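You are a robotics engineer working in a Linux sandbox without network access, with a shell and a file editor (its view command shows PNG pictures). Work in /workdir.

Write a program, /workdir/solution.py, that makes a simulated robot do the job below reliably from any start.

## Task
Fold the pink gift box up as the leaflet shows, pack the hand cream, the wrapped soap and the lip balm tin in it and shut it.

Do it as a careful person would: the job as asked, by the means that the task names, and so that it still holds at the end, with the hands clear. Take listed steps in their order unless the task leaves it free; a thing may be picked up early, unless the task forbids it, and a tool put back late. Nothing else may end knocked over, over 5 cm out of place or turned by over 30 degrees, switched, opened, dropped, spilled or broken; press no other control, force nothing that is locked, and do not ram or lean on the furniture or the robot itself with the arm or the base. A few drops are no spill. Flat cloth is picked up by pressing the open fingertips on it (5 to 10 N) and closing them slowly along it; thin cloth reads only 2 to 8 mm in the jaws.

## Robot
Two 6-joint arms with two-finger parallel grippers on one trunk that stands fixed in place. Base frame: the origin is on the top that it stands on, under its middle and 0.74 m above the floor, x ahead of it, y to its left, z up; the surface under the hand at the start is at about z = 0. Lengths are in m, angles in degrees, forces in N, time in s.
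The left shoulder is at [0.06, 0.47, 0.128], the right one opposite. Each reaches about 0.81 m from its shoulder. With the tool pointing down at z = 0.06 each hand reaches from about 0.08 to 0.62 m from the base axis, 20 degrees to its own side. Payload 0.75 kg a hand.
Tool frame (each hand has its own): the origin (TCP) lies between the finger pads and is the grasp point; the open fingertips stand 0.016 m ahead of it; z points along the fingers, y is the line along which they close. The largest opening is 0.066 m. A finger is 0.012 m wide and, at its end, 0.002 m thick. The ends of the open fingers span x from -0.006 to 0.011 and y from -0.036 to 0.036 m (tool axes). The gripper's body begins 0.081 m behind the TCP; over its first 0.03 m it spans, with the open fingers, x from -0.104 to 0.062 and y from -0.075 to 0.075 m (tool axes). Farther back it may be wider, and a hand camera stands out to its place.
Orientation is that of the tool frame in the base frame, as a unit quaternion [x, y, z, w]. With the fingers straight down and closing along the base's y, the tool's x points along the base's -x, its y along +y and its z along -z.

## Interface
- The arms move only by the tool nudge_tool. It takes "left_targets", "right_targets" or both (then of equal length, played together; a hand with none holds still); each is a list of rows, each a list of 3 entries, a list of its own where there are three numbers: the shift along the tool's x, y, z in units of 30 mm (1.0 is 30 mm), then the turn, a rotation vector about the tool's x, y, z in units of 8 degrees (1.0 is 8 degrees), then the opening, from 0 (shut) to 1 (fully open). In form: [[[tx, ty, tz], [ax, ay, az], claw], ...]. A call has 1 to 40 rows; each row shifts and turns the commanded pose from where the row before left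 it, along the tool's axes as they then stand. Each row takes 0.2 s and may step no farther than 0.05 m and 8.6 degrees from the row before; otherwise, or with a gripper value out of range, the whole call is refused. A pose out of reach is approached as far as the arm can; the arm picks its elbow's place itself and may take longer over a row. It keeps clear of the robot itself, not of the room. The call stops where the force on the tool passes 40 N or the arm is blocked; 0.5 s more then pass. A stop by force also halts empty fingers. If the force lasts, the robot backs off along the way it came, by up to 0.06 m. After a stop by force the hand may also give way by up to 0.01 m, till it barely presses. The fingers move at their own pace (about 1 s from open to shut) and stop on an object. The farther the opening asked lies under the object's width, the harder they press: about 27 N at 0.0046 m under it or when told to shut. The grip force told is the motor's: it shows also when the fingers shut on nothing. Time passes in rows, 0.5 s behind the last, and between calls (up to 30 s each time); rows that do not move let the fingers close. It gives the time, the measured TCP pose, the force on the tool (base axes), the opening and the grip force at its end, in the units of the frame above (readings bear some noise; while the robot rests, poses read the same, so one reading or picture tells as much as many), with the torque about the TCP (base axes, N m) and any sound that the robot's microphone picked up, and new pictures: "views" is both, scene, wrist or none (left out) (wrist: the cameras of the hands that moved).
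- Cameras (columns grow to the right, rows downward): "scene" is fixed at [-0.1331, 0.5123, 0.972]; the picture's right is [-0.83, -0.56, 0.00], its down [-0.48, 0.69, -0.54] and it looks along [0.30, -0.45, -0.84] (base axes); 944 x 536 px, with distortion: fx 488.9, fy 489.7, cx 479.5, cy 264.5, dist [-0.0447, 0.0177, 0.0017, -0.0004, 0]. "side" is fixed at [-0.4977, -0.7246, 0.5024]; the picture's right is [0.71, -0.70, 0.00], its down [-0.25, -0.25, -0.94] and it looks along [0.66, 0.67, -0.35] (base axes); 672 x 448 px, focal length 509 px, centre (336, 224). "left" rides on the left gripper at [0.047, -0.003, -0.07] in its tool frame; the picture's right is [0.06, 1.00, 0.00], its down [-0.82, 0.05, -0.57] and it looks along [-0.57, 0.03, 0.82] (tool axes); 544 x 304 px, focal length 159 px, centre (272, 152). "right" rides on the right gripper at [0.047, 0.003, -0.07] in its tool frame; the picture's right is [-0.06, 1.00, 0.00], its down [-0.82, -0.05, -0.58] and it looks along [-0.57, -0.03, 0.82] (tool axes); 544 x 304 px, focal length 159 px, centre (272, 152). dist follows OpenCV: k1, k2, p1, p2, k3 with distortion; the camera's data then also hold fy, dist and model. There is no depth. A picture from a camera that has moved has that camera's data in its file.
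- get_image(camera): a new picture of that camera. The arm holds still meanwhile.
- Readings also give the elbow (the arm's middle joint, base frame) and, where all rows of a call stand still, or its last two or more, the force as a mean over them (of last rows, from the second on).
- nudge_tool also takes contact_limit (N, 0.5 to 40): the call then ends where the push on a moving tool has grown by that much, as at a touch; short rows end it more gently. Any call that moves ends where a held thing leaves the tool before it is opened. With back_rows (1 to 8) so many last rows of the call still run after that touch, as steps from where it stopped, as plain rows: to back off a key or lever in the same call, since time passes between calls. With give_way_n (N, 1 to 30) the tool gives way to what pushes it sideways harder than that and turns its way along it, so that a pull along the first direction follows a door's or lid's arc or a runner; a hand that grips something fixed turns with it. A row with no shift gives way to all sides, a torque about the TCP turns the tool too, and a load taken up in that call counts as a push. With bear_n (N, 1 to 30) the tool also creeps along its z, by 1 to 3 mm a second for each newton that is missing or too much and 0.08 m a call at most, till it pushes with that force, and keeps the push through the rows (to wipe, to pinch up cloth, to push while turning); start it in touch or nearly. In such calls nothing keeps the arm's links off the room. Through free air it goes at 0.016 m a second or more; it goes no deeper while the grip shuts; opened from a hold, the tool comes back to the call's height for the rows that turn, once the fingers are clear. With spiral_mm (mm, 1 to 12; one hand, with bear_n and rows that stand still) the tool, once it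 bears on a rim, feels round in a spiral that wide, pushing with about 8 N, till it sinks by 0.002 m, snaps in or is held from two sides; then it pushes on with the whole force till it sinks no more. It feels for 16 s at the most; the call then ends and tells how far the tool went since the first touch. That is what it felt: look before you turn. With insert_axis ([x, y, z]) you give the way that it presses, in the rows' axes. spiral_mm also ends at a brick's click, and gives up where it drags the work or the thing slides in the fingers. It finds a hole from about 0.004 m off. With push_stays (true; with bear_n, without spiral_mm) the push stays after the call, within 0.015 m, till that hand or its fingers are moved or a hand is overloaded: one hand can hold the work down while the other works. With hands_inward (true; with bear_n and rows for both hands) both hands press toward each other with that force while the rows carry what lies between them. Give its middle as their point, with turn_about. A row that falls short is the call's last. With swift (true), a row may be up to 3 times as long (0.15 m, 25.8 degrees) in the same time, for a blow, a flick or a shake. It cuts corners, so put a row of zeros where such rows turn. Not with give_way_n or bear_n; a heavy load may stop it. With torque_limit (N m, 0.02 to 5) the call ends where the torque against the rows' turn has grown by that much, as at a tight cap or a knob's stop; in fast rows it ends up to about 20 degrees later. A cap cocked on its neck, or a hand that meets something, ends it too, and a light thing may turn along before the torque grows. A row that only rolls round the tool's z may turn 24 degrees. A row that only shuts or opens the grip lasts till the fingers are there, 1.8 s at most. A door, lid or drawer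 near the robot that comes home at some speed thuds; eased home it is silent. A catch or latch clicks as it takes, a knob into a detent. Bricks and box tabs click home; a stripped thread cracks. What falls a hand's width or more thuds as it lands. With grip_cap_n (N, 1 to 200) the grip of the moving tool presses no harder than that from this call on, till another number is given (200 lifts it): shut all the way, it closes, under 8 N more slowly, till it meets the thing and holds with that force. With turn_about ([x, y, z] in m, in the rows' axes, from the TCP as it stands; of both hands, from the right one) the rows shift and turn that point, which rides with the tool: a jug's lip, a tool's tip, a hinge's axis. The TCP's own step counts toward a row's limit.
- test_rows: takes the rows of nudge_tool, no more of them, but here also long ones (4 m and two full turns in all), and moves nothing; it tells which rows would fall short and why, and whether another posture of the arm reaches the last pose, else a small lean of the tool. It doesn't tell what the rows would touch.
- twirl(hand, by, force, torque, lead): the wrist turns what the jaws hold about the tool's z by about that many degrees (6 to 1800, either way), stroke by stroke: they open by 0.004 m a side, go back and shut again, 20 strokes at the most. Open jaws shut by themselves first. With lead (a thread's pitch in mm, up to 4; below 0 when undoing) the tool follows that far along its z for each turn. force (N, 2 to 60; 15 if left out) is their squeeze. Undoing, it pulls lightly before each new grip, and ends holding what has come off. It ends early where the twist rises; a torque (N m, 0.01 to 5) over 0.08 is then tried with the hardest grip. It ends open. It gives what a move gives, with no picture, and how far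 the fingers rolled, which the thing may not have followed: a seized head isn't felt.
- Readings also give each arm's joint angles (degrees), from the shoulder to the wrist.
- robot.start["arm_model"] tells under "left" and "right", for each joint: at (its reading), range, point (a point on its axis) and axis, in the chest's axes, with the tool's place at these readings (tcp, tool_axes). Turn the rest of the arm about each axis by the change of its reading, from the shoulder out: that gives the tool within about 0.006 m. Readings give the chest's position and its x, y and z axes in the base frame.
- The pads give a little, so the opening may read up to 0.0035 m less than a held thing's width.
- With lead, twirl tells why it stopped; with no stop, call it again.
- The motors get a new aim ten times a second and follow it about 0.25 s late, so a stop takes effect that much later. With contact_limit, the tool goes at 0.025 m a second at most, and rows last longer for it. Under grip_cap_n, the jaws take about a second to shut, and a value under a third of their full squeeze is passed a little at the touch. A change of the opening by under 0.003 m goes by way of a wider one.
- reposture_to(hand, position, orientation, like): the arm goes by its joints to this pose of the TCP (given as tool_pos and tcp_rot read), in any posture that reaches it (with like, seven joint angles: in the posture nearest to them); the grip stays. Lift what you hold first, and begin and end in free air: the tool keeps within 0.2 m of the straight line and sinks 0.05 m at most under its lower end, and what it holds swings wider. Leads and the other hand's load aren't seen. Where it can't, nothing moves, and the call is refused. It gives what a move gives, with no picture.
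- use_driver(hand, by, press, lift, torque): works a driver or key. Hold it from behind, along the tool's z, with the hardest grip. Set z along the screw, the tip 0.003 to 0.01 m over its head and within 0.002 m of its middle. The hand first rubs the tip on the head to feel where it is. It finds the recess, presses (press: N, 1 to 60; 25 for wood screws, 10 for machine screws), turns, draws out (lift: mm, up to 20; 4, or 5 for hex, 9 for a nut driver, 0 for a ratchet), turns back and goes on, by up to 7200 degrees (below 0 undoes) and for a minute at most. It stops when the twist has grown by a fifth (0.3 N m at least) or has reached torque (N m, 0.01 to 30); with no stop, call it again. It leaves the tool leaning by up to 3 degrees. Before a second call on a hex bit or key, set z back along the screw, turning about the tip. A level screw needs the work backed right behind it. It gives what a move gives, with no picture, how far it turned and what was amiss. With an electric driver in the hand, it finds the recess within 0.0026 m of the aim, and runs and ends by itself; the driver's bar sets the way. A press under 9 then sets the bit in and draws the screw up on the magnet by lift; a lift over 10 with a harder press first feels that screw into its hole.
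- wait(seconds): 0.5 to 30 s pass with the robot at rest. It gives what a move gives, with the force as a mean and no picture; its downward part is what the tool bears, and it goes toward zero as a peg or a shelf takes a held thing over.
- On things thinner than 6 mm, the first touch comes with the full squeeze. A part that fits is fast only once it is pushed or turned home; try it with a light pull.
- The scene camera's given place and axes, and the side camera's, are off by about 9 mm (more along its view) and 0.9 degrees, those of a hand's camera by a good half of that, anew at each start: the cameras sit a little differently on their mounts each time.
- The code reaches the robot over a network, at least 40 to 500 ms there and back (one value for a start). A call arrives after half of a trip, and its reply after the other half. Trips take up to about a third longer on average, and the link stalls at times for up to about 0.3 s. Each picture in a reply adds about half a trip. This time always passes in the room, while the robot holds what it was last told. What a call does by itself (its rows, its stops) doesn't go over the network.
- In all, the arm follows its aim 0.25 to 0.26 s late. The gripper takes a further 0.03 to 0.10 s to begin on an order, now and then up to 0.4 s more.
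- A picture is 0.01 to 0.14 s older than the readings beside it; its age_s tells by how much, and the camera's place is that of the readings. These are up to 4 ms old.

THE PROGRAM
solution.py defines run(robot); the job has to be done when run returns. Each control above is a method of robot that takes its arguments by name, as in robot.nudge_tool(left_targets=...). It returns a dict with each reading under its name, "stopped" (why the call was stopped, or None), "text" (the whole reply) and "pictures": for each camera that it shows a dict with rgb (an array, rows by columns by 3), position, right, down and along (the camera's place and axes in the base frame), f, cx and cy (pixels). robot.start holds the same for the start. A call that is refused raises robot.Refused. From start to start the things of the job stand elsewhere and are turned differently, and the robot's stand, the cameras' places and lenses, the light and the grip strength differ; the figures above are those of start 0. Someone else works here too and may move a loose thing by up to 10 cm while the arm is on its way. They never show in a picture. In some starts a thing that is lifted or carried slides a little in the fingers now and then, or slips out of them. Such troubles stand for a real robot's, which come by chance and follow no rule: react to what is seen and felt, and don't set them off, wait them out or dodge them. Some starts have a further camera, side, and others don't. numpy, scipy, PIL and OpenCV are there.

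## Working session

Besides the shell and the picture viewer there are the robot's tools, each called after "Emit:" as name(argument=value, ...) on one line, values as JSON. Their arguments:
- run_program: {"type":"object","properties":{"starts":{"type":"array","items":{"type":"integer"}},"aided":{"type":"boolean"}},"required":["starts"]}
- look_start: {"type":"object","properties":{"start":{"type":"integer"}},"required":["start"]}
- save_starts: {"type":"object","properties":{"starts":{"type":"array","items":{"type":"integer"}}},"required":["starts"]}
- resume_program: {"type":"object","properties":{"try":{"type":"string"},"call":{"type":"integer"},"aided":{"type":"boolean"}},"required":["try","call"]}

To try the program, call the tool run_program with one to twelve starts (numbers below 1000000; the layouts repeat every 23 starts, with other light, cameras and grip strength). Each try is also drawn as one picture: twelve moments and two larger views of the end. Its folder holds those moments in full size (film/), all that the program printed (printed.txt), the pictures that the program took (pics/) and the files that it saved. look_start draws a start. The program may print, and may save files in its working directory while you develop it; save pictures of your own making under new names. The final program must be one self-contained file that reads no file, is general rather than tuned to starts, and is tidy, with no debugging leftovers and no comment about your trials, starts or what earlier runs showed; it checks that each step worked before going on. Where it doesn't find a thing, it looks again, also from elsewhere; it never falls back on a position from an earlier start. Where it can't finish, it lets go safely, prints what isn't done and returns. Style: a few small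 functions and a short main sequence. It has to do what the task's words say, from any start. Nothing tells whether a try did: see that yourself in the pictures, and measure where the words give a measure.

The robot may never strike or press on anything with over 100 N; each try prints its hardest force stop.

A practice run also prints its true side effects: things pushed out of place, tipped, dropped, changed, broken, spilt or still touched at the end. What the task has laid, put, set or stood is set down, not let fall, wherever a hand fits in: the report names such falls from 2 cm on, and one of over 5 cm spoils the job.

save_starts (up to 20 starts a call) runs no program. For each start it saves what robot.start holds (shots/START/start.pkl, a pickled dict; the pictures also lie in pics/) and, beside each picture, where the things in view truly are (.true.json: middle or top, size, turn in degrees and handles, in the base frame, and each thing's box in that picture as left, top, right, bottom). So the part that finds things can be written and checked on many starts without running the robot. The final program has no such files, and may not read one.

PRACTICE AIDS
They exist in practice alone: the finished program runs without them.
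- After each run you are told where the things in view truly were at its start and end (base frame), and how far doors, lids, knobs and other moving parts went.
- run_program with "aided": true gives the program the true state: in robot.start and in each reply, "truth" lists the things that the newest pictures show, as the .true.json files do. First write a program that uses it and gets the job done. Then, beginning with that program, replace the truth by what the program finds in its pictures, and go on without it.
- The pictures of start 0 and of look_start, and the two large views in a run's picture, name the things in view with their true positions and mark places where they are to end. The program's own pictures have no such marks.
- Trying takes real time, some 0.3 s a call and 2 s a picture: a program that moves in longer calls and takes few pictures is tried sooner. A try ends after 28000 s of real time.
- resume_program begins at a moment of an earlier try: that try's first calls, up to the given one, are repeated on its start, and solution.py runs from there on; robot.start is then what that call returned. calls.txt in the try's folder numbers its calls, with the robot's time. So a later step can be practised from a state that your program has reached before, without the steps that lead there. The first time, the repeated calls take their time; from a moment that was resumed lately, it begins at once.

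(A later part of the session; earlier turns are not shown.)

Emit:
run_program(starts=[23,26,27,30,31,32,34,39,41,42,44,45], aided=true)

```text
start 23: the program ran to its end; ended at 49 s after 44 calls; force stops 0; side effects: none; picture: runs/069_start23/film.png
truly, at the start (base frame, m): pink gift box middle [0.185, -0.021, 0.002], turned -166.0 degrees; hand cream middle [0.198, 0.279, 0.019], turned -104.0 degrees; pink gift box inside top [0.185, -0.023, 0.003], turned -166.0 degrees; wrapped soap middle [0.127, 0.296, 0.019], turned -104.0 degrees; lip balm tin middle [0.053, 0.314, 0.019], turned -104.0 degrees; pink gift box lid flap middle [0.26, -0.334, 0.002], turned to 0.0 degrees (shut 90.0, open 0.0); pink gift box left lid wing middle [0.331, -0.215, 0.002], turned to 0.0 degrees (shut 90.0, open 0.0); pink gift box lid middle [0.236, -0.234, 0.002], turned to 0.0 degrees (shut 90.0, open 0.0); gift goods board middle [0.125, 0.297, 0.005], turned -104.0 degrees; pink gift box right lid wing middle [0.143, -0.26, 0.002], turned to 0.0 degrees (shut 90.0, open 0.0); pink gift box left front ear middle [0.263, 0.114, 0.002], turned to -0.0 degrees (shut 90.0, open 0.0); pink gift box inner wall middle [0.145, 0.144, 0.002], turned to -0.0 degrees (shut 90.0, open 0.0); pink gift box left back ear middle [0.315, -0.105, 0.002], turned to 0.0 degrees (shut 90.0, open 0.0); pink gift box wall top middle [0.152, 0.116, 0.002], turned to -0.0 degrees (shut 90.0, open 0.0); pink gift box back wall middle [0.211, -0.13, 0.002], turned to -0.0 degrees (shut 90.0, open 0.0); pink gift box front wall middle [0.159, 0.088, 0.002], turned to -0.0 degrees (shut 90.0, open 0.0)
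truly, at the end (base frame, m): pink gift box middle [0.185, -0.021, 0.002], turned -166.0 degrees; hand cream middle [0.198, 0.279, 0.019], turned -104.0 degrees; pink gift box inside top [0.185, -0.023, 0.003], turned -166.0 degrees; wrapped soap middle [0.127, 0.296, 0.019], turned -104.0 degrees; lip balm tin middle [0.053, 0.314, 0.019], turned -104.0 degrees; pink gift box lid flap middle [0.26, -0.334, 0.002], turned to 0.0 degrees (shut 90.0, open 0.0); pink gift box left lid wing middle [0.331, -0.215, 0.002], turned to 0.0 degrees (shut 90.0, open 0.0); pink gift box lid middle [0.236, -0.234, 0.002], turned to 0.0 degrees (shut 90.0, open 0.0); gift goods board middle [0.125, 0.297, 0.005], turned -104.0 degrees; pink gift box right lid wing middle [0.143, -0.26, 0.002], turned to 0.0 degrees (shut 90.0, open 0.0); pink gift box left front ear middle [0.263, 0.114, 0.002], turned to -0.0 degrees (shut 90.0, open 0.0); pink gift box inner wall middle [0.145, 0.144, 0.002], turned to -0.0 degrees (shut 90.0, open 0.0); pink gift box left back ear middle [0.315, -0.105, 0.002], turned to 0.0 degrees (shut 90.0, open 0.0); pink gift box wall top middle [0.152, 0.116, 0.002], turned to -0.0 degrees (shut 90.0, open 0.0); pink gift box back wall middle [0.211, -0.13, 0.002], turned to -0.0 degrees (shut 90.0, open 0.0); pink gift box front wall middle [0.159, 0.088, 0.002], turned to -0.0 degrees (shut 90.0, open 0.0)
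truly, parts that move: pink gift box lid flap turns from 90 (shut) to 0 (open) degrees: 0 at the start, 0 to 0 on the way, 0 at the end; pink gift box left lid wing turns from 90 (shut) to 0 (open) degrees: 0 at the start, 0 to 0 on the way, 0 at the end; pink gift box lid turns from 90 (shut) to 0 (open) degrees: 0 at the start, 0 to 0 on the way, 0 at the end; pink gift box right lid wing turns from 90 (shut) to 0 (open) degrees: 0 at the start, 0 to 0 on the way, 0 at the end; pink gift box left front ear turns from 90 (shut) to 0 (open) degrees: -0 at the start, -0 to -0 on the way, -0 at the end; pink gift box inner wall turns from 90 (shut) to 0 (open) degrees: -0 at the start, -0 to -0 on the way, -0 at the end; pink gift box left back ear turns from 90 (shut) to 0 (open) degrees: 0 at the start, 0 to 0 on the way, 0 at the end; pink gift box wall top turns from 90 (shut) to 0 (open) degrees: -0 at the start, -0 to -0 on the way, -0 at the end
Trying to find the box: the left hand can't reach [240. 284. 255.] with joints [-46. -18.  10.  -0.  98. -16.]
Trying to find the box: the left hand can't reach [240. 284. 255.] with joints [-46. -18.  10.  -0.  98. -16.]
Trying to find the box: the left hand can't reach [240. 284. 255.] with joints [-46. -18.  10.  -0.  98. -16.]
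Trying to find the box: the left hand can't reach [240. 284. 255.] with joints [-46. -18.  10.  -0.  98. -16.]
Trying to find the box: the left hand can't reach [240. 284. 255.] with joints [-46. -18.  10.  -0.  98. -16.]
Trying to find the box: the left hand can't reach [240. 284. 255.] with joints [-46. -18.  10.  -0.  98. -16.]

start 26: the program ran to its end; ended at 810 s after 311 calls; force stops 0; side effects: none; picture: runs/069_start26/film.png
truly, at the start (base frame, m): pink gift box middle [0.22, -0.022, 0.002], turned 173.0 degrees; hand cream middle [0.258, 0.283, 0.019], turned -84.0 degrees; pink gift box inside top [0.22, -0.023, 0.003], turned 173.0 degrees; wrapped soap middle [0.185, 0.276, 0.019], turned -84.0 degrees; lip balm tin middle [0.11, 0.268, 0.019], turned -84.0 degrees; pink gift box left side middle [0.326, -0.035, 0.002], turned to -0.0 degrees (shut 90.0, open 0.0); pink gift box left front ear middle [0.34, 0.077, 0.002], turned to -0.0 degrees (shut 90.0, open 0.0); pink gift box front wall middle [0.234, 0.09, 0.002], turned to -0.0 degrees (shut 90.0, open 0.0); pink gift box wall top middle [0.237, 0.118, 0.002], turned to -0.0 degrees (shut 90.0, open 0.0); pink gift box inner wall middle [0.241, 0.147, 0.002], turned to -0.0 degrees (shut 90.0, open 0.0); gift box leaflet middle [0.521, 0.051, 0.133], turned -76.0 degrees; pink gift box left back ear middle [0.312, -0.146, 0.002], turned to 0.0 degrees (shut 90.0, open 0.0); pink gift box back wall middle [0.206, -0.133, 0.002], turned to -0.0 degrees (shut 90.0, open 0.0); pink gift box right side middle [0.113, -0.008, 0.002], turned to -0.0 degrees (shut 90.0, open 0.0); pink gift box right front ear middle [0.128, 0.103, 0.002], turned to -0.0 degrees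 (shut 90.0, open 0.0); pink gift box right back ear middle [0.1, -0.119, 0.002], turned to 0.0 degrees (shut 90.0, open 0.0)
truly, at the end (base frame, m): pink gift box middle [0.183, -0.003, 0.002], turned -180.0 degrees; hand cream middle [0.179, -0.043, 0.013], turned 2.0 degrees; pink gift box inside top [0.183, -0.005, 0.003], turned -180.0 degrees; wrapped soap middle [0.204, 0.025, 0.013], turned 90.0 degrees; lip balm tin middle [0.148, 0.016, 0.013], turned 7.0 degrees; gift goods board middle [0.183, 0.275, 0.005], turned -84.0 degrees; pink gift box left back ear middle [0.236, -0.087, 0.027], turned to 89.5 degrees (shut 90.0, open 0.0); pink gift box left front ear middle [0.235, 0.08, 0.027], turned to 89.6 degrees (shut 90.0, open 0.0); pink gift box wall top middle [0.183, 0.08, 0.053], turned to 78.6 degrees (shut 90.0, open 0.0); pink gift box back wall middle [0.183, -0.091, 0.027], turned to 87.5 degrees (shut 90.0, open 0.0); pink gift box front wall middle [0.183, 0.083, 0.027], turned to 89.6 degrees (shut 90.0, open 0.0); pink gift box inner wall middle [0.183, 0.076, 0.029], turned to 100.4 degrees (shut 90.0, open 0.0); pink gift box lid flap middle [0.183, 0.072, 0.035], turned to 88.2 degrees (shut 90.0, open 0.0); pink gift box right back ear middle [0.13, -0.087, 0.027], turned to 89.6 degrees (shut 90.0, open 0.0); pink gift box right front ear middle [0.13, 0.08, 0.027], turned to 89.6 degrees (shut 90.0, open 0.0); gift box leaflet middle [0.521, 0.051, 0.133], turned -76.0 degrees
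truly, parts that move: pink gift box left side turns from 90 (shut) to 0 (open) degrees: -0 at the start, -0 to 150 on the way, 89.6 at the end; pink gift box left front ear turns from 90 (shut) to 0 (open) degrees: -0 at the start, -41.3 to 152.5 on the way, 89.6 at the end; pink gift box front wall turns from 90 (shut) to 0 (open) degrees: -0 at the start, -0.1 to 90.5 on the way, 89.6 at the end; pink gift box wall top turns from 90 (shut) to 0 (open) degrees: -0 at the start, -0.5 to 93.6 on the way, 78.6 at the end; pink gift box inner wall turns from 90 (shut) to 0 (open) degrees: -0 at the start, -0.2 to 110.7 on the way, 100.4 at the end; pink gift box left back ear turns from 90 (shut) to 0 (open) degrees: 0 at the start, -41.3 to 154 on the way, 89.5 at the end; pink gift box back wall turns from 90 (shut) to 0 (open) degrees: -0 at the start, -0.9 to 90.5 on the way, 87.5 at the end; pink gift box right side turns from 90 (shut) to 0 (open) degrees: -0 at the start, -0 to 159.6 on the way, 89.8 at the end

start 27: the program ran to its end; ended at 878 s after 322 calls; force stops 0; side effects: none; picture: runs/069_start27/film.png
truly, at the start (base frame, m): pink gift box middle [0.199, -0.032, 0.002], turned -156.0 degrees; hand cream middle [0.24, 0.264, 0.019], turned -111.0 degrees; pink gift box inside top [0.199, -0.033, 0.003], turned -156.0 degrees; wrapped soap middle [0.172, 0.289, 0.019], turned -111.0 degrees; lip balm tin middle [0.101, 0.316, 0.019], turned -111.0 degrees; pink gift box left side middle [0.297, 0.012, 0.002], turned to -0.0 degrees (shut 90.0, open 0.0); pink gift box left front ear middle [0.251, 0.115, 0.002], turned to -0.0 degrees (shut 90.0, open 0.0); pink gift box left back ear middle [0.342, -0.091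, 0.002], turned to 0.0 degrees (shut 90.0, open 0.0); gift box leaflet middle [0.491, -0.083, 0.133], turned -78.0 degrees; pink gift box front wall middle [0.153, 0.071, 0.002], turned to -0.0 degrees (shut 90.0, open 0.0); pink gift box back wall middle [0.244, -0.134, 0.002], turned to -0.0 degrees (shut 90.0, open 0.0); pink gift box wall top middle [0.142, 0.098, 0.002], turned to -0.0 degrees (shut 90.0, open 0.0); pink gift box inner wall middle [0.13, 0.124, 0.002], turned to -0.0 degrees (shut 90.0, open 0.0); pink gift box right side middle [0.101, -0.075, 0.002], turned to -0.0 degrees (shut 90.0, open 0.0); pink gift box left lid wing middle [0.377, -0.196, 0.002], turned to 0.0 degrees (shut 90.0, open 0.0); pink gift box right front ear middle [0.055, 0.028, 0.002], turned to -0.0 degrees (shut 90.0, open 0.0)
truly, at the end (base frame, m): pink gift box middle [0.181, -0.007, 0.002], turned 180.0 degrees; hand cream middle [0.179, -0.046, 0.013], turned -1.0 degrees; pink gift box inside top [0.181, -0.009, 0.003], turned 180.0 degrees; wrapped soap middle [0.206, 0.021, 0.013], turned 89.0 degrees; lip balm tin middle [0.151, 0.013, 0.013], turned -21.0 degrees; gift goods board middle [0.17, 0.29, 0.005], turned -111.0 degrees; pink gift box left back ear middle [0.234, -0.091, 0.027], turned to 89.4 degrees (shut 90.0, open 0.0); gift box leaflet middle [0.491, -0.083, 0.133], turned -78.0 degrees; pink gift box left front ear middle [0.234, 0.076, 0.027], turned to 89.6 degrees (shut 90.0, open 0.0); pink gift box wall top middle [0.181, 0.076, 0.053], turned to 78.8 degrees (shut 90.0, open 0.0); pink gift box back wall middle [0.181, -0.095, 0.027], turned to 87.5 degrees (shut 90.0, open 0.0); pink gift box front wall middle [0.181, 0.08, 0.027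], turned to 89.6 degrees (shut 90.0, open 0.0); pink gift box lid flap middle [0.181, 0.068, 0.035], turned to 88.2 degrees (shut 90.0, open 0.0); pink gift box inner wall middle [0.181, 0.072, 0.029], turned to 100.3 degrees (shut 90.0, open 0.0); pink gift box right back ear middle [0.128, -0.09, 0.027], turned to 89.8 degrees (shut 90.0, open 0.0); pink gift box right front ear middle [0.129, 0.076, 0.027], turned to 89.6 degrees (shut 90.0, open 0.0)
truly, parts that move: pink gift box left side turns from 90 (shut) to 0 (open) degrees: -0 at the start, -0 to 149.3 on the way, 89.6 at the end; pink gift box left front ear turns from 90 (shut) to 0 (open) degrees: -0 at the start, -38.8 to 153.3 on the way, 89.6 at the end; pink gift box left back ear turns from 90 (shut) to 0 (open) degrees: 0 at the start, -38.8 to 152.6 on the way, 89.4 at the end; pink gift box front wall turns from 90 (shut) to 0 (open) degrees: -0 at the start, -0.1 to 90.4 on the way, 89.6 at the end; pink gift box back wall turns from 90 (shut) to 0 (open) degrees: -0 at the start, -0.8 to 90.5 on the way, 87.5 at the end; pink gift box wall top turns from 90 (shut) to 0 (open) degrees: -0 at the start, -1.1 to 96.1 on the way, 78.8 at the end; pink gift box inner wall turns from 90 (shut) to 0 (open) degrees: -0 at the start, -0.7 to 110.9 on the way, 100.3 at the end; pink gift box right side turns from 90 (shut) to 0 (open) degrees: -0 at the start, -0 to 158.9 on the way, 89.7 at the end

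start 30: the program ran to its end; ended at 1106 s after 377 calls; force stops 0; side effects: none; picture: runs/069_start30/film.png
truly, at the start (base frame, m): pink gift box middle [0.199, -0.087, 0.002], turned 152.0 degrees; hand cream middle [0.234, 0.28, 0.019], turned -89.0 degrees; pink gift box inside top [0.198, -0.089, 0.003], turned 152.0 degrees; wrapped soap middle [0.161, 0.279, 0.019], turned -89.0 degrees; lip balm tin middle [0.085, 0.278, 0.019], turned -89.0 degrees; gift goods board middle [0.159, 0.279, 0.005], turned -89.0 degrees; pink gift box left lid wing middle [0.179, -0.329, 0.002], turned to 0.0 degrees (shut 90.0, open 0.0); pink gift box left back ear middle [0.24, -0.237, 0.002], turned to 0.0 degrees (shut 90.0, open 0.0); gift box leaflet middle [0.503, 0.079, 0.133], turned -94.0 degrees; pink gift box inner wall middle [0.279, 0.062, 0.002], turned to -0.0 degrees (shut 90.0, open 0.0); pink gift box left side middle [0.293, -0.138, 0.002], turned to -0.0 degrees (shut 90.0, open 0.0); pink gift box lid middle [0.095, -0.28, 0.002], turned to 0.0 degrees (shut 90.0, open 0.0); pink gift box wall top middle [0.266, 0.037, 0.002], turned to -0.0 degrees (shut 90.0, open 0.0); pink gift box right front ear middle [0.158, 0.062, 0.002], turned to -0.0 degrees (shut 90.0, open 0.0); pink gift box lid flap middle [0.046, -0.371, 0.002], turned to 0.0 degrees (shut 90.0, open 0.0); pink gift box back wall middle [0.146, -0.186, 0.002], turned to -0.0 degrees (shut 90.0, open 0.0)
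truly, at the end (base frame, m): pink gift box middle [0.177, -0.003, 0.002], turned 180.0 degrees; hand cream middle [0.174, -0.043, 0.013], turned 2.0 degrees; pink gift box inside top [0.177, -0.004, 0.003], turned 180.0 degrees; wrapped soap middle [0.2, 0.025, 0.013], turned 90.0 degrees; lip balm tin middle [0.143, 0.018, 0.013], turned 1.0 degrees; gift goods board middle [0.159, 0.279, 0.005], turned -89.0 degrees; pink gift box left back ear middle [0.23, -0.086, 0.027], turned to 89.5 degrees (shut 90.0, open 0.0); pink gift box left front ear middle [0.23, 0.081, 0.027], turned to 89.6 degrees (shut 90.0, open 0.0); pink gift box wall top middle [0.178, 0.081, 0.053], turned to 82.8 degrees (shut 90.0, open 0.0); gift box leaflet middle [0.503, 0.079, 0.133], turned -94.0 degrees; pink gift box back wall middle [0.177, -0.09, 0.027], turned to 87.5 degrees (shut 90.0, open 0.0); pink gift box front wall middle [0.178, 0.084, 0.027], turned to 89.5 degrees (shut 90.0, open 0.0); pink gift box inner wall middle [0.178, 0.077, 0.028], turned to 96.3 degrees (shut 90.0, open 0.0); pink gift box lid flap middle [0.178, 0.073, 0.034], turned to 88.0 degrees (shut 90.0, open 0.0); pink gift box right back ear middle [0.123, -0.086, 0.027], turned to 89.7 degrees (shut 90.0, open 0.0); pink gift box right front ear middle [0.125, 0.081, 0.027], turned to 89.6 degrees (shut 90.0, open 0.0)
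truly, parts that move: pink gift box left lid wing turns from 90 (shut) to 0 (open) degrees: 0 at the start, 0 to 161.3 on the way, 95.7 at the end; pink gift box left back ear turns from 90 (shut) to 0 (open) degrees: 0 at the start, -43.1 to 153.5 on the way, 89.5 at the end; pink gift box inner wall turns from 90 (shut) to 0 (open) degrees: -0 at the start, -0.7 to 110 on the way, 96.3 at the end; pink gift box left side turns from 90 (shut) to 0 (open) degrees: -0 at the start, -0 to 150.4 on the way, 89.6 at the end; pink gift box lid turns from 90 (shut) to 0 (open) degrees: 0 at the start, -1.2 to 94.5 on the way, 91.6 at the end; pink gift box wall top turns from 90 (shut) to 0 (open) degrees: -0 at the start, -1.1 to 96.7 on the way, 82.8 at the end; pink gift box right front ear turns from 90 (shut) to 0 (open) degrees: -0 at the start, -61.7 to 152 on the way, 89.6 at the end; pink gift box lid flap turns from 90 (shut) to 0 (open) degrees: 0 at the start, 0 to 139.2 on the way, 88 at the end
Trying to shut the box: the lid doesn't stay down
Trying to shut the box: the lid doesn't stay down

start 31: the program ran to its end; ended at 725 s after 316 calls; force stops 5, the hardest at 47 N; side effects: none; picture: runs/069_start31/film.png
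truly, at the start (base frame, m): pink gift box middle [0.159, -0.063, 0.002], turned -169.0 degrees; hand cream middle [0.231, 0.315, 0.019], turned -74.0 degrees; pink gift box inside top [0.159, -0.064, 0.003], turned -169.0 degrees; wrapped soap middle [0.161, 0.295, 0.019], turned -74.0 degrees; lip balm tin middle [0.088, 0.274, 0.019], turned -74.0 degrees; pink gift box left side middle [0.264, -0.042, 0.002], turned to -0.0 degrees (shut 90.0, open 0.0); pink gift box left front ear middle [0.243, 0.068, 0.002], turned to -0.0 degrees (shut 90.0, open 0.0); gift box leaflet middle [0.505, 0.035, 0.133], turned -94.0 degrees; pink gift box front wall middle [0.138, 0.048, 0.002], turned to -0.0 degrees (shut 90.0, open 0.0); pink gift box left back ear middle [0.285, -0.152, 0.002], turned to 0.0 degrees (shut 90.0, open 0.0); pink gift box wall top middle [0.133, 0.076, 0.002], turned to -0.0 degrees (shut 90.0, open 0.0); pink gift box inner wall middle [0.127, 0.104, 0.002], turned to -0.0 degrees (shut 90.0, open 0.0); pink gift box back wall middle [0.18, -0.173, 0.002], turned to -0.0 degrees (shut 90.0, open 0.0); pink gift box right side middle [0.054, -0.083, 0.002], turned to -0.0 degrees (shut 90.0, open 0.0); pink gift box right front ear middle [0.033, 0.028, 0.002], turned to -0.0 degrees (shut 90.0, open 0.0); pink gift box left lid wing middle [0.296, -0.263, 0.002], turned to 0.0 degrees (shut 90.0, open 0.0)
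truly, at the end (base frame, m): pink gift box middle [0.203, -0.058, 0.002], turned 179.0 degrees; hand cream middle [0.231, 0.315, 0.019], turned -74.0 degrees; pink gift box inside top [0.202, -0.06, 0.003], turned 179.0 degrees; wrapped soap middle [0.161, 0.295, 0.019], turned -74.0 degrees; lip balm tin middle [0.088, 0.274, 0.019], turned -74.0 degrees; pink gift box inner wall middle [0.204, 0.046, 0.067], turned to 52.1 degrees (shut 90.0, open 0.0); pink gift box right back ear middle [0.144, -0.14, 0.031], turned to 90.2 degrees (shut 90.0, open 0.0); pink gift box left back ear middle [0.255, -0.143, 0.028], turned to 88.5 degrees (shut 90.0, open 0.0); pink gift box back wall middle [0.201, -0.17, 0.002], turned to -0.0 degrees (shut 90.0, open 0.0); pink gift box wall top middle [0.204, 0.062, 0.045], turned to 27.1 degrees (shut 90.0, open 0.0); pink gift box front wall middle [0.204, 0.045, 0.021], turned to 51.0 degrees (shut 90.0, open 0.0); pink gift box right front ear middle [0.147, 0.026, 0.032], turned to 89.4 degrees (shut 90.0, open 0.0); pink gift box left front ear middle [0.256, 0.024, 0.028], turned to 90.3 degrees (shut 90.0, open 0.0); pink gift box right side middle [0.117, -0.057, 0.027], turned to 80.5 degrees (shut 90.0, open 0.0); pink gift box left side middle [0.285, -0.059, 0.027], turned to 88.8 degrees (shut 90.0, open 0.0); pink gift box lid middle [0.199, -0.277, 0.002], turned to 0.0 degrees (shut 90.0, open 0.0)
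truly, parts that move: pink gift box left side turns from 90 (shut) to 0 (open) degrees: -0 at the start, -0 to 149.2 on the way, 88.8 at the end; pink gift box left front ear turns from 90 (shut) to 0 (open) degrees: -0 at the start, -38.1 to 152.3 on the way, 90.3 at the end; pink gift box front wall turns from 90 (shut) to 0 (open) degrees: -0 at the start, -0.1 to 89.9 on the way, 51 at the end; pink gift box left back ear turns from 90 (shut) to 0 (open) degrees: 0 at the start, -38 to 151.1 on the way, 88.5 at the end; pink gift box wall top turns from 90 (shut) to 0 (open) degrees: -0 at the start, -0.4 to 96.6 on the way, 27.1 at the end; pink gift box inner wall turns from 90 (shut) to 0 (open) degrees: -0 at the start, -0.1 to 111 on the way, 52.1 at the end; pink gift box back wall turns from 90 (shut) to 0 (open) degrees: -0 at the start, -0.3 to 6 on the way, -0 at the end; pink gift box right side turns from 90 (shut) to 0 (open) degrees: -0 at the start, -0 to 159 on the way, 80.5 at the end
Trying to lock the front wall: the tabs don't click home
Trying to lock the front wall: stopped in row 9 (right hand): the force on the tool passed its limit at 45 N (the readings are from after the stop); the commanded pose is now the measured one
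Trying to lock the front wall: stopped in row 9 (right hand): the force on the tool passed its limit at 46 N (the readings are from after the stop); the commanded pose is now the measured one
Trying to lock the front wall: stopped in row 9 (right hand): the force on the tool passed its limit at 46 N (the readings are from after the stop); the commanded pose is now the measured one
Trying to lock the front wall: stopped in row 9 (right hand): the force on the tool passed its limit at 47 N (the readings are from after the stop); the commanded pose is now the measured one
Trying to lock the front wall: stopped in row 10 (right hand): the force on the tool passed its limit at 44 N (the readings are from after the stop); the commanded pose is now the measured one

start 32: the program ran to its end; ended at 870 s after 327 calls; force stops 0; side effects: none; picture: runs/069_start32/film.png
truly, at the start (base frame, m): pink gift box middle [0.186, -0.088, 0.002], turned 176.0 degrees; hand cream middle [0.251, 0.284, 0.019], turned -96.0 degrees; pink gift box inside top [0.186, -0.09, 0.003], turned 176.0 degrees; wrapped soap middle [0.179, 0.292, 0.019], turned -96.0 degrees; lip balm tin middle [0.103, 0.301, 0.019], turned -96.0 degrees; gift box leaflet middle [0.449, -0.055, 0.133], turned -94.0 degrees; pink gift box left front ear middle [0.301, 0.016, 0.002], turned to -0.0 degrees (shut 90.0, open 0.0); pink gift box left side middle [0.293, -0.096, 0.002], turned to -0.0 degrees (shut 90.0, open 0.0); pink gift box front wall middle [0.195, 0.024, 0.002], turned to -0.0 degrees (shut 90.0, open 0.0); pink gift box wall top middle [0.197, 0.053, 0.002], turned to -0.0 degrees (shut 90.0, open 0.0); pink gift box inner wall middle [0.199, 0.081, 0.002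], turned to -0.0 degrees (shut 90.0, open 0.0); pink gift box left back ear middle [0.284, -0.208, 0.002], turned to 0.0 degrees (shut 90.0, open 0.0); pink gift box right front ear middle [0.088, 0.033, 0.002], turned to -0.0 degrees (shut 90.0, open 0.0); pink gift box back wall middle [0.177, -0.2, 0.002], turned to -0.0 degrees (shut 90.0, open 0.0); pink gift box right side middle [0.079, -0.08, 0.002], turned to -0.0 degrees (shut 90.0, open 0.0); pink gift box right back ear middle [0.071, -0.191, 0.002], turned to 0.0 degrees (shut 90.0, open 0.0)
truly, at the end (base frame, m): pink gift box middle [0.187, -0.002, 0.002], turned -179.0 degrees; hand cream middle [0.187, -0.044, 0.013], turned 3.0 degrees; pink gift box inside top [0.187, -0.003, 0.003], turned -179.0 degrees; wrapped soap middle [0.208, 0.022, 0.013], turned 92.0 degrees; lip balm tin middle [0.154, 0.012, 0.013], turned -7.0 degrees; gift goods board middle [0.176, 0.292, 0.005], turned -97.0 degrees; pink gift box left back ear middle [0.241, -0.084, 0.027], turned to 89.4 degrees (shut 90.0, open 0.0); gift box leaflet middle [0.449, -0.055, 0.133], turned -94.0 degrees; pink gift box left front ear middle [0.238, 0.083, 0.027], turned to 89.6 degrees (shut 90.0, open 0.0); pink gift box wall top middle [0.185, 0.082, 0.053], turned to 79.3 degrees (shut 90.0, open 0.0); pink gift box back wall middle [0.188, -0.089, 0.027], turned to 87.5 degrees (shut 90.0, open 0.0); pink gift box front wall middle [0.185, 0.085, 0.027], turned to 89.5 degrees (shut 90.0, open 0.0); pink gift box inner wall middle [0.185, 0.078, 0.029], turned to 99.8 degrees (shut 90.0, open 0.0); pink gift box lid flap middle [0.186, 0.074, 0.034], turned to 88.0 degrees (shut 90.0, open 0.0); pink gift box right back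 ear middle [0.135, -0.086, 0.027], turned to 89.6 degrees (shut 90.0, open 0.0); pink gift box right front ear middle [0.133, 0.081, 0.027], turned to 89.6 degrees (shut 90.0, open 0.0)
truly, parts that move: pink gift box left front ear turns from 90 (shut) to 0 (open) degrees: -0 at the start, -45.4 to 153.5 on the way, 89.6 at the end; pink gift box left side turns from 90 (shut) to 0 (open) degrees: -0 at the start, -0 to 151 on the way, 89.6 at the end; pink gift box front wall turns from 90 (shut) to 0 (open) degrees: -0 at the start, -0.1 to 90.5 on the way, 89.5 at the end; pink gift box wall top turns from 90 (shut) to 0 (open) degrees: -0 at the start, -0.5 to 96.2 on the way, 79.3 at the end; pink gift box inner wall turns from 90 (shut) to 0 (open) degrees: -0 at the start, -0.2 to 109.3 on the way, 99.8 at the end; pink gift box left back ear turns from 90 (shut) to 0 (open) degrees: 0 at the start, -45.4 to 151.5 on the way, 89.4 at the end; pink gift box right front ear turns from 90 (shut) to 0 (open) degrees: -0 at the start, -69.5 to 151.2 on the way, 89.6 at the end; pink gift box back wall turns from 90 (shut) to 0 (open) degrees: -0 at the start, -0.3 to 90.5 on the way, 87.5 at the end
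Trying to pack the soap: it is not in the hand

start 34: the program ran to its end; ended at 975 s after 338 calls; force stops 0; side effects: none; picture: runs/069_start34/film.png
truly, at the start (base frame, m): pink gift box middle [0.218, -0.044, 0.002], turned 31.0 degrees; hand cream middle [0.043, -0.266, 0.019], turned 75.0 degrees; pink gift box inside top [0.217, -0.042, 0.003], turned 31.0 degrees; wrapped soap middle [0.114, -0.284, 0.019], turned 75.0 degrees; lip balm tin middle [0.187, -0.303, 0.019], turned 75.0 degrees; gift goods board middle [0.116, -0.285, 0.005], turned 75.0 degrees; pink gift box right lid wing middle [0.188, 0.197, 0.002], turned to 0.0 degrees (shut 90.0, open 0.0); pink gift box inner wall middle [0.304, -0.19, 0.002], turned to -0.0 degrees (shut 90.0, open 0.0); pink gift box left front ear middle [0.183, -0.195, 0.002], turned to -0.0 degrees (shut 90.0, open 0.0); pink gift box wall top middle [0.289, -0.165, 0.002], turned to -0.0 degrees (shut 90.0, open 0.0); pink gift box right back ear middle [0.253, 0.107, 0.002], turned to 0.0 degrees (shut 90.0, open 0.0); pink gift box front wall middle [0.275, -0.14, 0.002], turned to -0.0 degrees (shut 90.0, open 0.0)
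truly, at the end (base frame, m): pink gift box middle [0.185, 0.003, 0.002], turned 1.0 degrees; hand cream middle [0.183, 0.044, 0.013], turned -3.0 degrees; pink gift box inside top [0.185, 0.005, 0.003], turned 1.0 degrees; wrapped soap middle [0.21, -0.019, 0.013], turned -89.0 degrees; lip balm tin middle [0.151, -0.015, 0.013], turned -14.0 degrees; gift goods board middle [0.116, -0.285, 0.005], turned 75.0 degrees; pink gift box right back ear middle [0.237, 0.087, 0.027], turned to 90.0 degrees (shut 90.0, open 0.0); pink gift box right front ear middle [0.239, -0.08, 0.027], turned to 89.6 degrees (shut 90.0, open 0.0); pink gift box wall top middle [0.186, -0.081, 0.053], turned to 81.9 degrees (shut 90.0, open 0.0); pink gift box back wall middle [0.184, 0.091, 0.027], turned to 87.6 degrees (shut 90.0, open 0.0); pink gift box front wall middle [0.186, -0.084, 0.027], turned to 89.5 degrees (shut 90.0, open 0.0); pink gift box inner wall middle [0.186, -0.077, 0.028], turned to 97.3 degrees (shut 90.0, open 0.0); pink gift box lid flap middle [0.186, -0.072, 0.032], turned to 87.6 degrees (shut 90.0, open 0.0); pink gift box left back ear middle [0.131, 0.085, 0.027], turned to 89.9 degrees (shut 90.0, open 0.0); pink gift box left front ear middle [0.134, -0.081, 0.027], turned to 89.6 degrees (shut 90.0, open 0.0); pink gift box right lid wing middle [0.26, 0.008, 0.033], turned to 96.9 degrees (shut 90.0, open 0.0)
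truly, parts that move: pink gift box right lid wing turns from 90 (shut) to 0 (open) degrees: 0 at the start, 0 to 163.3 on the way, 96.9 at the end; pink gift box inner wall turns from 90 (shut) to 0 (open) degrees: -0 at the start, -0.2 to 110.7 on the way, 97.3 at the end; pink gift box left front ear turns from 90 (shut) to 0 (open) degrees: -0 at the start, -70.2 to 151.2 on the way, 89.6 at the end; pink gift box wall top turns from 90 (shut) to 0 (open) degrees: -0 at the start, -0.5 to 96.6 on the way, 81.9 at the end; pink gift box right back ear turns from 90 (shut) to 0 (open) degrees: 0 at the start, -33.8 to 155.1 on the way, 90 at the end; pink gift box front wall turns from 90 (shut) to 0 (open) degrees: -0 at the start, -0.1 to 90 on the way, 89.5 at the end; pink gift box left side turns from 90 (shut) to 0 (open) degrees: -0 at the start, -0 to 158.3 on the way, 89.8 at the end; pink gift box lid flap turns from 90 (shut) to 0 (open) degrees: 0 at the start, 0 to 137.9 on the way, 87.6 at the end
Trying to fold the far wing: the right wing doesn't stand up

start 39: the program ran to its end; ended at 1073 s after 412 calls; force stops 2, the hardest at 56 N; side effects: gift back is still touched; picture: runs/069_start39/film.png
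truly, at the start (base frame, m): pink gift box middle [0.181, -0.027, 0.002], turned -161.0 degrees; hand cream middle [0.244, 0.267, 0.019], turned -104.0 degrees; pink gift box inside top [0.181, -0.029, 0.003], turned -161.0 degrees; wrapped soap middle [0.173, 0.285, 0.019], turned -104.0 degrees; lip balm tin middle [0.099, 0.302, 0.019], turned -104.0 degrees; pink gift box left side middle [0.282, 0.008, 0.002], turned to -0.0 degrees (shut 90.0, open 0.0); gift box leaflet middle [0.456, -0.056, 0.133], turned -81.0 degrees; pink gift box left front ear middle [0.245, 0.114, 0.002], turned to -0.0 degrees (shut 90.0, open 0.0); pink gift box left back ear middle [0.319, -0.097, 0.002], turned to 0.0 degrees (shut 90.0, open 0.0); pink gift box front wall middle [0.144, 0.079, 0.002], turned to -0.0 degrees (shut 90.0, open 0.0); pink gift box back wall middle [0.218, -0.133, 0.002], turned to -0.0 degrees (shut 90.0, open 0.0); pink gift box wall top middle [0.134, 0.106, 0.002], turned to -0.0 degrees (shut 90.0, open 0.0); pink gift box inner wall middle [0.125, 0.133, 0.002], turned to -0.0 degrees (shut 90.0, open 0.0); pink gift box right side middle [0.08, -0.062, 0.002], turned to -0.0 degrees (shut 90.0, open 0.0); pink gift box left lid wing middle [0.346, -0.205, 0.002], turned to 0.0 degrees (shut 90.0, open 0.0); pink gift box right back ear middle [0.117, -0.168, 0.002], turned to 0.0 degrees (shut 90.0, open 0.0)
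truly, at the end (base frame, m): pink gift box middle [0.159, 0.048, 0.002], turned 108.0 degrees; hand cream middle [0.088, 0.048, 0.013], turned -75.0 degrees; pink gift box inside top [0.157, 0.047, 0.003], turned 108.0 degrees; wrapped soap middle [0.147, 0.031, 0.013], turned 14.0 degrees; lip balm tin middle [0.123, 0.087, 0.013], turned -94.0 degrees; pink gift box wall top middle [0.238, 0.074, 0.052], turned to 92.7 degrees (shut 90.0, open 0.0); pink gift box right side middle [0.133, 0.125, 0.027], turned to 91.5 degrees (shut 90.0, open 0.0); pink gift box right lid wing middle [0.064, 0.094, 0.122], turned to 98.5 degrees (shut 90.0, open 0.0); pink gift box inner wall middle [0.235, 0.073, 0.027], turned to 86.4 degrees (shut 90.0, open 0.0); pink gift box front wall middle [0.241, 0.075, 0.027], turned to 89.5 degrees (shut 90.0, open 0.0); pink gift box lid flap middle [0.108, 0.031, 0.202], turned to 74.6 degrees (shut 90.0, open 0.0); pink gift box lid middle [0.069, 0.018, 0.123], turned to 47.9 degrees (shut 90.0, open 0.0); pink gift box left front ear middle [0.255, 0.025, 0.026], turned to 89.6 degrees (shut 90.0, open 0.0); pink gift box right back ear middle [0.063, 0.071, 0.026], turned to 88.8 degrees (shut 90.0, open 0.0); pink gift box left lid wing middle [0.112, -0.047, 0.122], turned to 96.7 degrees (shut 90.0, open 0.0); pink gift box left side middle [0.185, -0.029, 0.027], turned to 91.2 degrees (shut 90.0, open 0.0)
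truly, parts that move: pink gift box left side turns from 90 (shut) to 0 (open) degrees: -0 at the start, -0 to 149.9 on the way, 91.2 at the end; pink gift box left front ear turns from 90 (shut) to 0 (open) degrees: -0 at the start, -41.1 to 151.6 on the way, 89.6 at the end; pink gift box left back ear turns from 90 (shut) to 0 (open) degrees: 0 at the start, -41 to 151.1 on the way, 89.6 at the end; pink gift box front wall turns from 90 (shut) to 0 (open) degrees: -0 at the start, -0.1 to 90.5 on the way, 89.5 at the end; pink gift box back wall turns from 90 (shut) to 0 (open) degrees: -0 at the start, -0.5 to 90.5 on the way, 56.3 at the end; pink gift box wall top turns from 90 (shut) to 0 (open) degrees: -0 at the start, -0 to 96.5 on the way, 92.7 at the end; pink gift box inner wall turns from 90 (shut) to 0 (open) degrees: -0 at the start, -0.3 to 110.9 on the way, 86.4 at the end; pink gift box right side turns from 90 (shut) to 0 (open) degrees: -0 at the start, -0 to 159.9 on the way, 91.5 at the end
Trying to shut the box: the lid doesn't stay down
Trying to shut the box: stopped in row 5 (right hand): the force on the tool passed its limit at 43 N (the readings are from after the stop); the commanded pose is now the measured one
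Trying to shut the box: the lid doesn't stay down
Trying to shut the box: the left hand can't reach [200. 308. 110.] with joints [-49. -23.  43.   2.  72. -34.]
Trying to shut the box: the left hand can't reach [232. 314. 110.] with joints [-43. -19.  40.   2.  71. -16.]
Trying to shut the box: stopped in row 7 (left hand): the force on the tool passed its limit at 56 N (the readings are from after the stop); the commanded pose is now the measured one

start 41: the program ran to its end; ended at 845 s after 301 calls; force stops 0; side effects: none; picture: runs/069_start41/film.png
truly, at the start (base frame, m): pink gift box middle [0.157, 0.016, 0.002], turned 12.0 degrees; hand cream middle [0.062, -0.272, 0.019], turned 74.0 degrees; pink gift box inside top [0.157, 0.018, 0.003], turned 12.0 degrees; wrapped soap middle [0.132, -0.292, 0.019], turned 74.0 degrees; lip balm tin middle [0.205, -0.313, 0.019], turned 74.0 degrees; pink gift box right front ear middle [0.285, -0.072, 0.002], turned to -0.0 degrees (shut 90.0, open 0.0); pink gift box right side middle [0.262, 0.038, 0.002], turned to -0.0 degrees (shut 90.0, open 0.0); pink gift box front wall middle [0.18, -0.094, 0.002], turned to -0.0 degrees (shut 90.0, open 0.0); pink gift box wall top middle [0.186, -0.122, 0.002], turned to -0.0 degrees (shut 90.0, open 0.0); pink gift box inner wall middle [0.191, -0.15, 0.002], turned to -0.0 degrees (shut 90.0, open 0.0); pink gift box right back ear middle [0.239, 0.147, 0.002], turned to 0.0 degrees (shut 90.0, open 0.0); pink gift box back wall middle [0.134, 0.126, 0.002], turned to -0.0 degrees (shut 90.0, open 0.0); pink gift box left front ear middle [0.075, -0.116, 0.002], turned to -0.0 degrees (shut 90.0, open 0.0); pink gift box left side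 middle [0.052, -0.005, 0.002], turned to -0.0 degrees (shut 90.0, open 0.0); pink gift box right lid wing middle [0.207, 0.254, 0.002], turned to 0.0 degrees (shut 90.0, open 0.0); pink gift box left back ear middle [0.03, 0.104, 0.002], turned to 0.0 degrees (shut 90.0, open 0.0)
truly, at the end (base frame, m): pink gift box middle [0.181, 0.01, 0.002], turned 1.0 degrees; hand cream middle [0.175, 0.047, 0.013], turned -1.0 degrees; wrapped soap middle [0.202, -0.018, 0.013], turned -90.0 degrees; lip balm tin middle [0.147, -0.01, 0.013], turned -16.0 degrees; gift goods board middle [0.134, -0.293, 0.005], turned 74.0 degrees; pink gift box right back ear middle [0.233, 0.094, 0.027], turned to 89.5 degrees (shut 90.0, open 0.0); pink gift box back wall middle [0.18, 0.098, 0.027], turned to 87.4 degrees (shut 90.0, open 0.0); pink gift box right front ear middle [0.234, -0.073, 0.027], turned to 89.6 degrees (shut 90.0, open 0.0); pink gift box wall top middle [0.182, -0.073, 0.053], turned to 79.7 degrees (shut 90.0, open 0.0); pink gift box front wall middle [0.182, -0.077, 0.027], turned to 89.5 degrees (shut 90.0, open 0.0); pink gift box lid flap middle [0.182, -0.065, 0.037], turned to 88.7 degrees (shut 90.0, open 0.0); pink gift box inner wall middle [0.182, -0.07, 0.029], turned to 99.3 degrees (shut 90.0, open 0.0); pink gift box left back ear middle [0.127, 0.093, 0.027], turned to 89.5 degrees (shut 90.0, open 0.0); pink gift box right lid wing middle [0.255, 0.014, 0.036], turned to 96.5 degrees (shut 90.0, open 0.0); pink gift box right side middle [0.262, 0.011, 0.027], turned to 89.6 degrees (shut 90.0, open 0.0); pink gift box left front ear middle [0.129, -0.074, 0.027], turned to 89.6 degrees (shut 90.0, open 0.0)
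truly, parts that move: pink gift box right front ear turns from 90 (shut) to 0 (open) degrees: -0 at the start, -36 to 153.3 on the way, 89.6 at the end; pink gift box right side turns from 90 (shut) to 0 (open) degrees: -0 at the start, -0 to 148.7 on the way, 89.6 at the end; pink gift box front wall turns from 90 (shut) to 0 (open) degrees: -0 at the start, -0.1 to 90 on the way, 89.5 at the end; pink gift box wall top turns from 90 (shut) to 0 (open) degrees: -0 at the start, -0.4 to 96.2 on the way, 79.7 at the end; pink gift box inner wall turns from 90 (shut) to 0 (open) degrees: -0 at the start, -0.2 to 111 on the way, 99.3 at the end; pink gift box right back ear turns from 90 (shut) to 0 (open) degrees: 0 at the start, -36 to 153.1 on the way, 89.5 at the end; pink gift box back wall turns from 90 (shut) to 0 (open) degrees: -0 at the start, -0.4 to 90.6 on the way, 87.4 at the end; pink gift box left front ear turns from 90 (shut) to 0 (open) degrees: -0 at the start, -73.9 to 150.7 on the way, 89.6 at the end

start 42: the program ran to its end; ended at 1295 s after 473 calls; force stops 0; side effects: none; picture: runs/069_start42/film.png
truly, at the start (base frame, m): pink gift box middle [0.234, -0.102, 0.002], turned 178.0 degrees; hand cream middle [0.241, 0.304, 0.019], turned -83.0 degrees; pink gift box inside top [0.234, -0.104, 0.003], turned 178.0 degrees; wrapped soap middle [0.169, 0.295, 0.019], turned -83.0 degrees; lip balm tin middle [0.094, 0.286, 0.019], turned -83.0 degrees; pink gift box left front ear middle [0.345, 0.007, 0.002], turned to -0.0 degrees (shut 90.0, open 0.0); pink gift box front wall middle [0.238, 0.01, 0.002], turned to -0.0 degrees (shut 90.0, open 0.0); pink gift box wall top middle [0.239, 0.039, 0.002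], turned to -0.0 degrees (shut 90.0, open 0.0); pink gift box inner wall middle [0.24, 0.067, 0.002], turned to -0.0 degrees (shut 90.0, open 0.0); pink gift box left side middle [0.342, -0.105, 0.002], turned to -0.0 degrees (shut 90.0, open 0.0); gift box leaflet middle [0.493, -0.079, 0.133], turned -78.0 degrees; pink gift box right front ear middle [0.131, 0.014, 0.002], turned to -0.0 degrees (shut 90.0, open 0.0); pink gift box right side middle [0.127, -0.099, 0.002], turned to -0.0 degrees (shut 90.0, open 0.0); pink gift box left back ear middle [0.338, -0.217, 0.002], turned to 0.0 degrees (shut 90.0, open 0.0); pink gift box back wall middle [0.231, -0.214, 0.002], turned to -0.0 degrees (shut 90.0, open 0.0); gift goods board middle [0.167, 0.295, 0.005], turned -83.0 degrees
truly, at the end (base frame, m): pink gift box middle [0.178, -0.001, 0.002], turned -180.0 degrees; hand cream middle [0.177, -0.039, 0.013], turned 1.0 degrees; pink gift box inside top [0.178, -0.003, 0.003], turned -180.0 degrees; wrapped soap middle [0.203, 0.028, 0.013], turned 90.0 degrees; lip balm tin middle [0.148, 0.021, 0.013], turned 7.0 degrees; gift goods board middle [0.167, 0.295, 0.005], turned -83.0 degrees; pink gift box left back ear middle [0.231, -0.085, 0.027], turned to 89.4 degrees (shut 90.0, open 0.0); gift box leaflet middle [0.493, -0.079, 0.133], turned -78.0 degrees; pink gift box left front ear middle [0.23, 0.082, 0.027], turned to 89.6 degrees (shut 90.0, open 0.0); pink gift box wall top middle [0.178, 0.082, 0.053], turned to 84.0 degrees (shut 90.0, open 0.0); pink gift box back wall middle [0.178, -0.089, 0.027], turned to 87.4 degrees (shut 90.0, open 0.0); pink gift box front wall middle [0.178, 0.085, 0.027], turned to 89.5 degrees (shut 90.0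, open 0.0); pink gift box lid flap middle [0.178, 0.074, 0.036], turned to 88.4 degrees (shut 90.0, open 0.0); pink gift box inner wall middle [0.178, 0.078, 0.028], turned to 95.2 degrees (shut 90.0, open 0.0); pink gift box right back ear middle [0.125, -0.085, 0.027], turned to 89.6 degrees (shut 90.0, open 0.0); pink gift box right front ear middle [0.125, 0.082, 0.027], turned to 89.6 degrees (shut 90.0, open 0.0)
truly, parts that move: pink gift box left front ear turns from 90 (shut) to 0 (open) degrees: -0 at the start, -49.1 to 150.9 on the way, 89.6 at the end; pink gift box front wall turns from 90 (shut) to 0 (open) degrees: -0 at the start, -0.1 to 90.1 on the way, 89.5 at the end; pink gift box wall top turns from 90 (shut) to 0 (open) degrees: -0 at the start, -0.5 to 96.4 on the way, 84 at the end; pink gift box inner wall turns from 90 (shut) to 0 (open) degrees: -0 at the start, -0.2 to 110.3 on the way, 95.2 at the end; pink gift box left side turns from 90 (shut) to 0 (open) degrees: -0 at the start, -0 to 152 on the way, 89.6 at the end; pink gift box right front ear turns from 90 (shut) to 0 (open) degrees: -0 at the start, -69.5 to 152.4 on the way, 89.6 at the end; pink gift box right side turns from 90 (shut) to 0 (open) degrees: -0 at the start, -0 to 158.1 on the way, 89.7 at the end; pink gift box left back ear turns from 90 (shut) to 0 (open) degrees: 0 at the start, -49 to 151 on the way, 89.4 at the end
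Trying to fold up the near side: the right side doesn't stand up
Trying to fold up the near side: the right side doesn't stand up
Trying to fold up the near side: the right side doesn't stand up
Trying to shut the box: the lid doesn't stay down
Trying to shut the box: the lid doesn't stay down
Trying to shut the box: the lid doesn't stay down

start 44: the program ran to its end; ended at 825 s after 306 calls; force stops 0; side effects: none; picture: runs/069_start44/film.png
truly, at the start (base frame, m): pink gift box middle [0.199, -0.099, 0.002], turned 173.0 degrees; hand cream middle [0.256, 0.282, 0.019], turned -96.0 degrees; pink gift box inside top [0.198, -0.101, 0.003], turned 173.0 degrees; wrapped soap middle [0.183, 0.289, 0.019], turned -96.0 degrees; lip balm tin middle [0.107, 0.297, 0.019], turned -96.0 degrees; pink gift box left lid wing middle [0.266, -0.332, 0.002], turned to 0.0 degrees (shut 90.0, open 0.0); pink gift box lid flap middle [0.157, -0.418, 0.002], turned to 0.0 degrees (shut 90.0, open 0.0); gift goods board middle [0.181, 0.289, 0.005], turned -96.0 degrees; pink gift box left back ear middle [0.29, -0.224, 0.002], turned to 0.0 degrees (shut 90.0, open 0.0); pink gift box lid middle [0.17, -0.316, 0.002], turned to 0.0 degrees (shut 90.0, open 0.0); pink gift box inner wall middle [0.221, 0.069, 0.002], turned to -0.0 degrees (shut 90.0, open 0.0); pink gift box back wall middle [0.184, -0.21, 0.002], turned to -0.0 degrees (shut 90.0, open 0.0); pink gift box wall top middle [0.217, 0.041, 0.002], turned to -0.0 degrees (shut 90.0, open 0.0); pink gift box right lid wing middle [0.074, -0.307, 0.002], turned to 0.0 degrees (shut 90.0, open 0.0); pink gift box left side middle [0.305, -0.113, 0.002], turned to -0.0 degrees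 (shut 90.0, open 0.0); pink gift box front wall middle [0.213, 0.012, 0.002], turned to -0.0 degrees (shut 90.0, open 0.0)
truly, at the end (base frame, m): pink gift box middle [0.173, -0.005, 0.002], turned -179.0 degrees; hand cream middle [0.168, -0.044, 0.013], turned 2.0 degrees; pink gift box inside top [0.173, -0.007, 0.003], turned -179.0 degrees; wrapped soap middle [0.193, 0.022, 0.013], turned 91.0 degrees; lip balm tin middle [0.14, 0.016, 0.013], turned -5.0 degrees; gift goods board middle [0.181, 0.29, 0.005], turned -96.0 degrees; pink gift box left back ear middle [0.227, -0.088, 0.027], turned to 90.0 degrees (shut 90.0, open 0.0); pink gift box left front ear middle [0.224, 0.079, 0.027], turned to 89.6 degrees (shut 90.0, open 0.0); pink gift box wall top middle [0.172, 0.078, 0.053], turned to 81.1 degrees (shut 90.0, open 0.0); pink gift box back wall middle [0.174, -0.093, 0.027], turned to 87.6 degrees (shut 90.0, open 0.0); pink gift box front wall middle [0.172, 0.081, 0.027], turned to 89.5 degrees (shut 90.0, open 0.0); pink gift box inner wall middle [0.172, 0.074, 0.028], turned to 98.0 degrees (shut 90.0, open 0.0); pink gift box lid flap middle [0.172, 0.07, 0.031], turned to 87.1 degrees (shut 90.0, open 0.0); gift box leaflet middle [0.499, -0.056, 0.133], turned -82.0 degrees; pink gift box right back ear middle [0.121, -0.09, 0.027], turned to 89.6 degrees (shut 90.0, open 0.0); pink gift box right front ear middle [0.119, 0.077, 0.027], turned to 89.6 degrees (shut 90.0, open 0.0)
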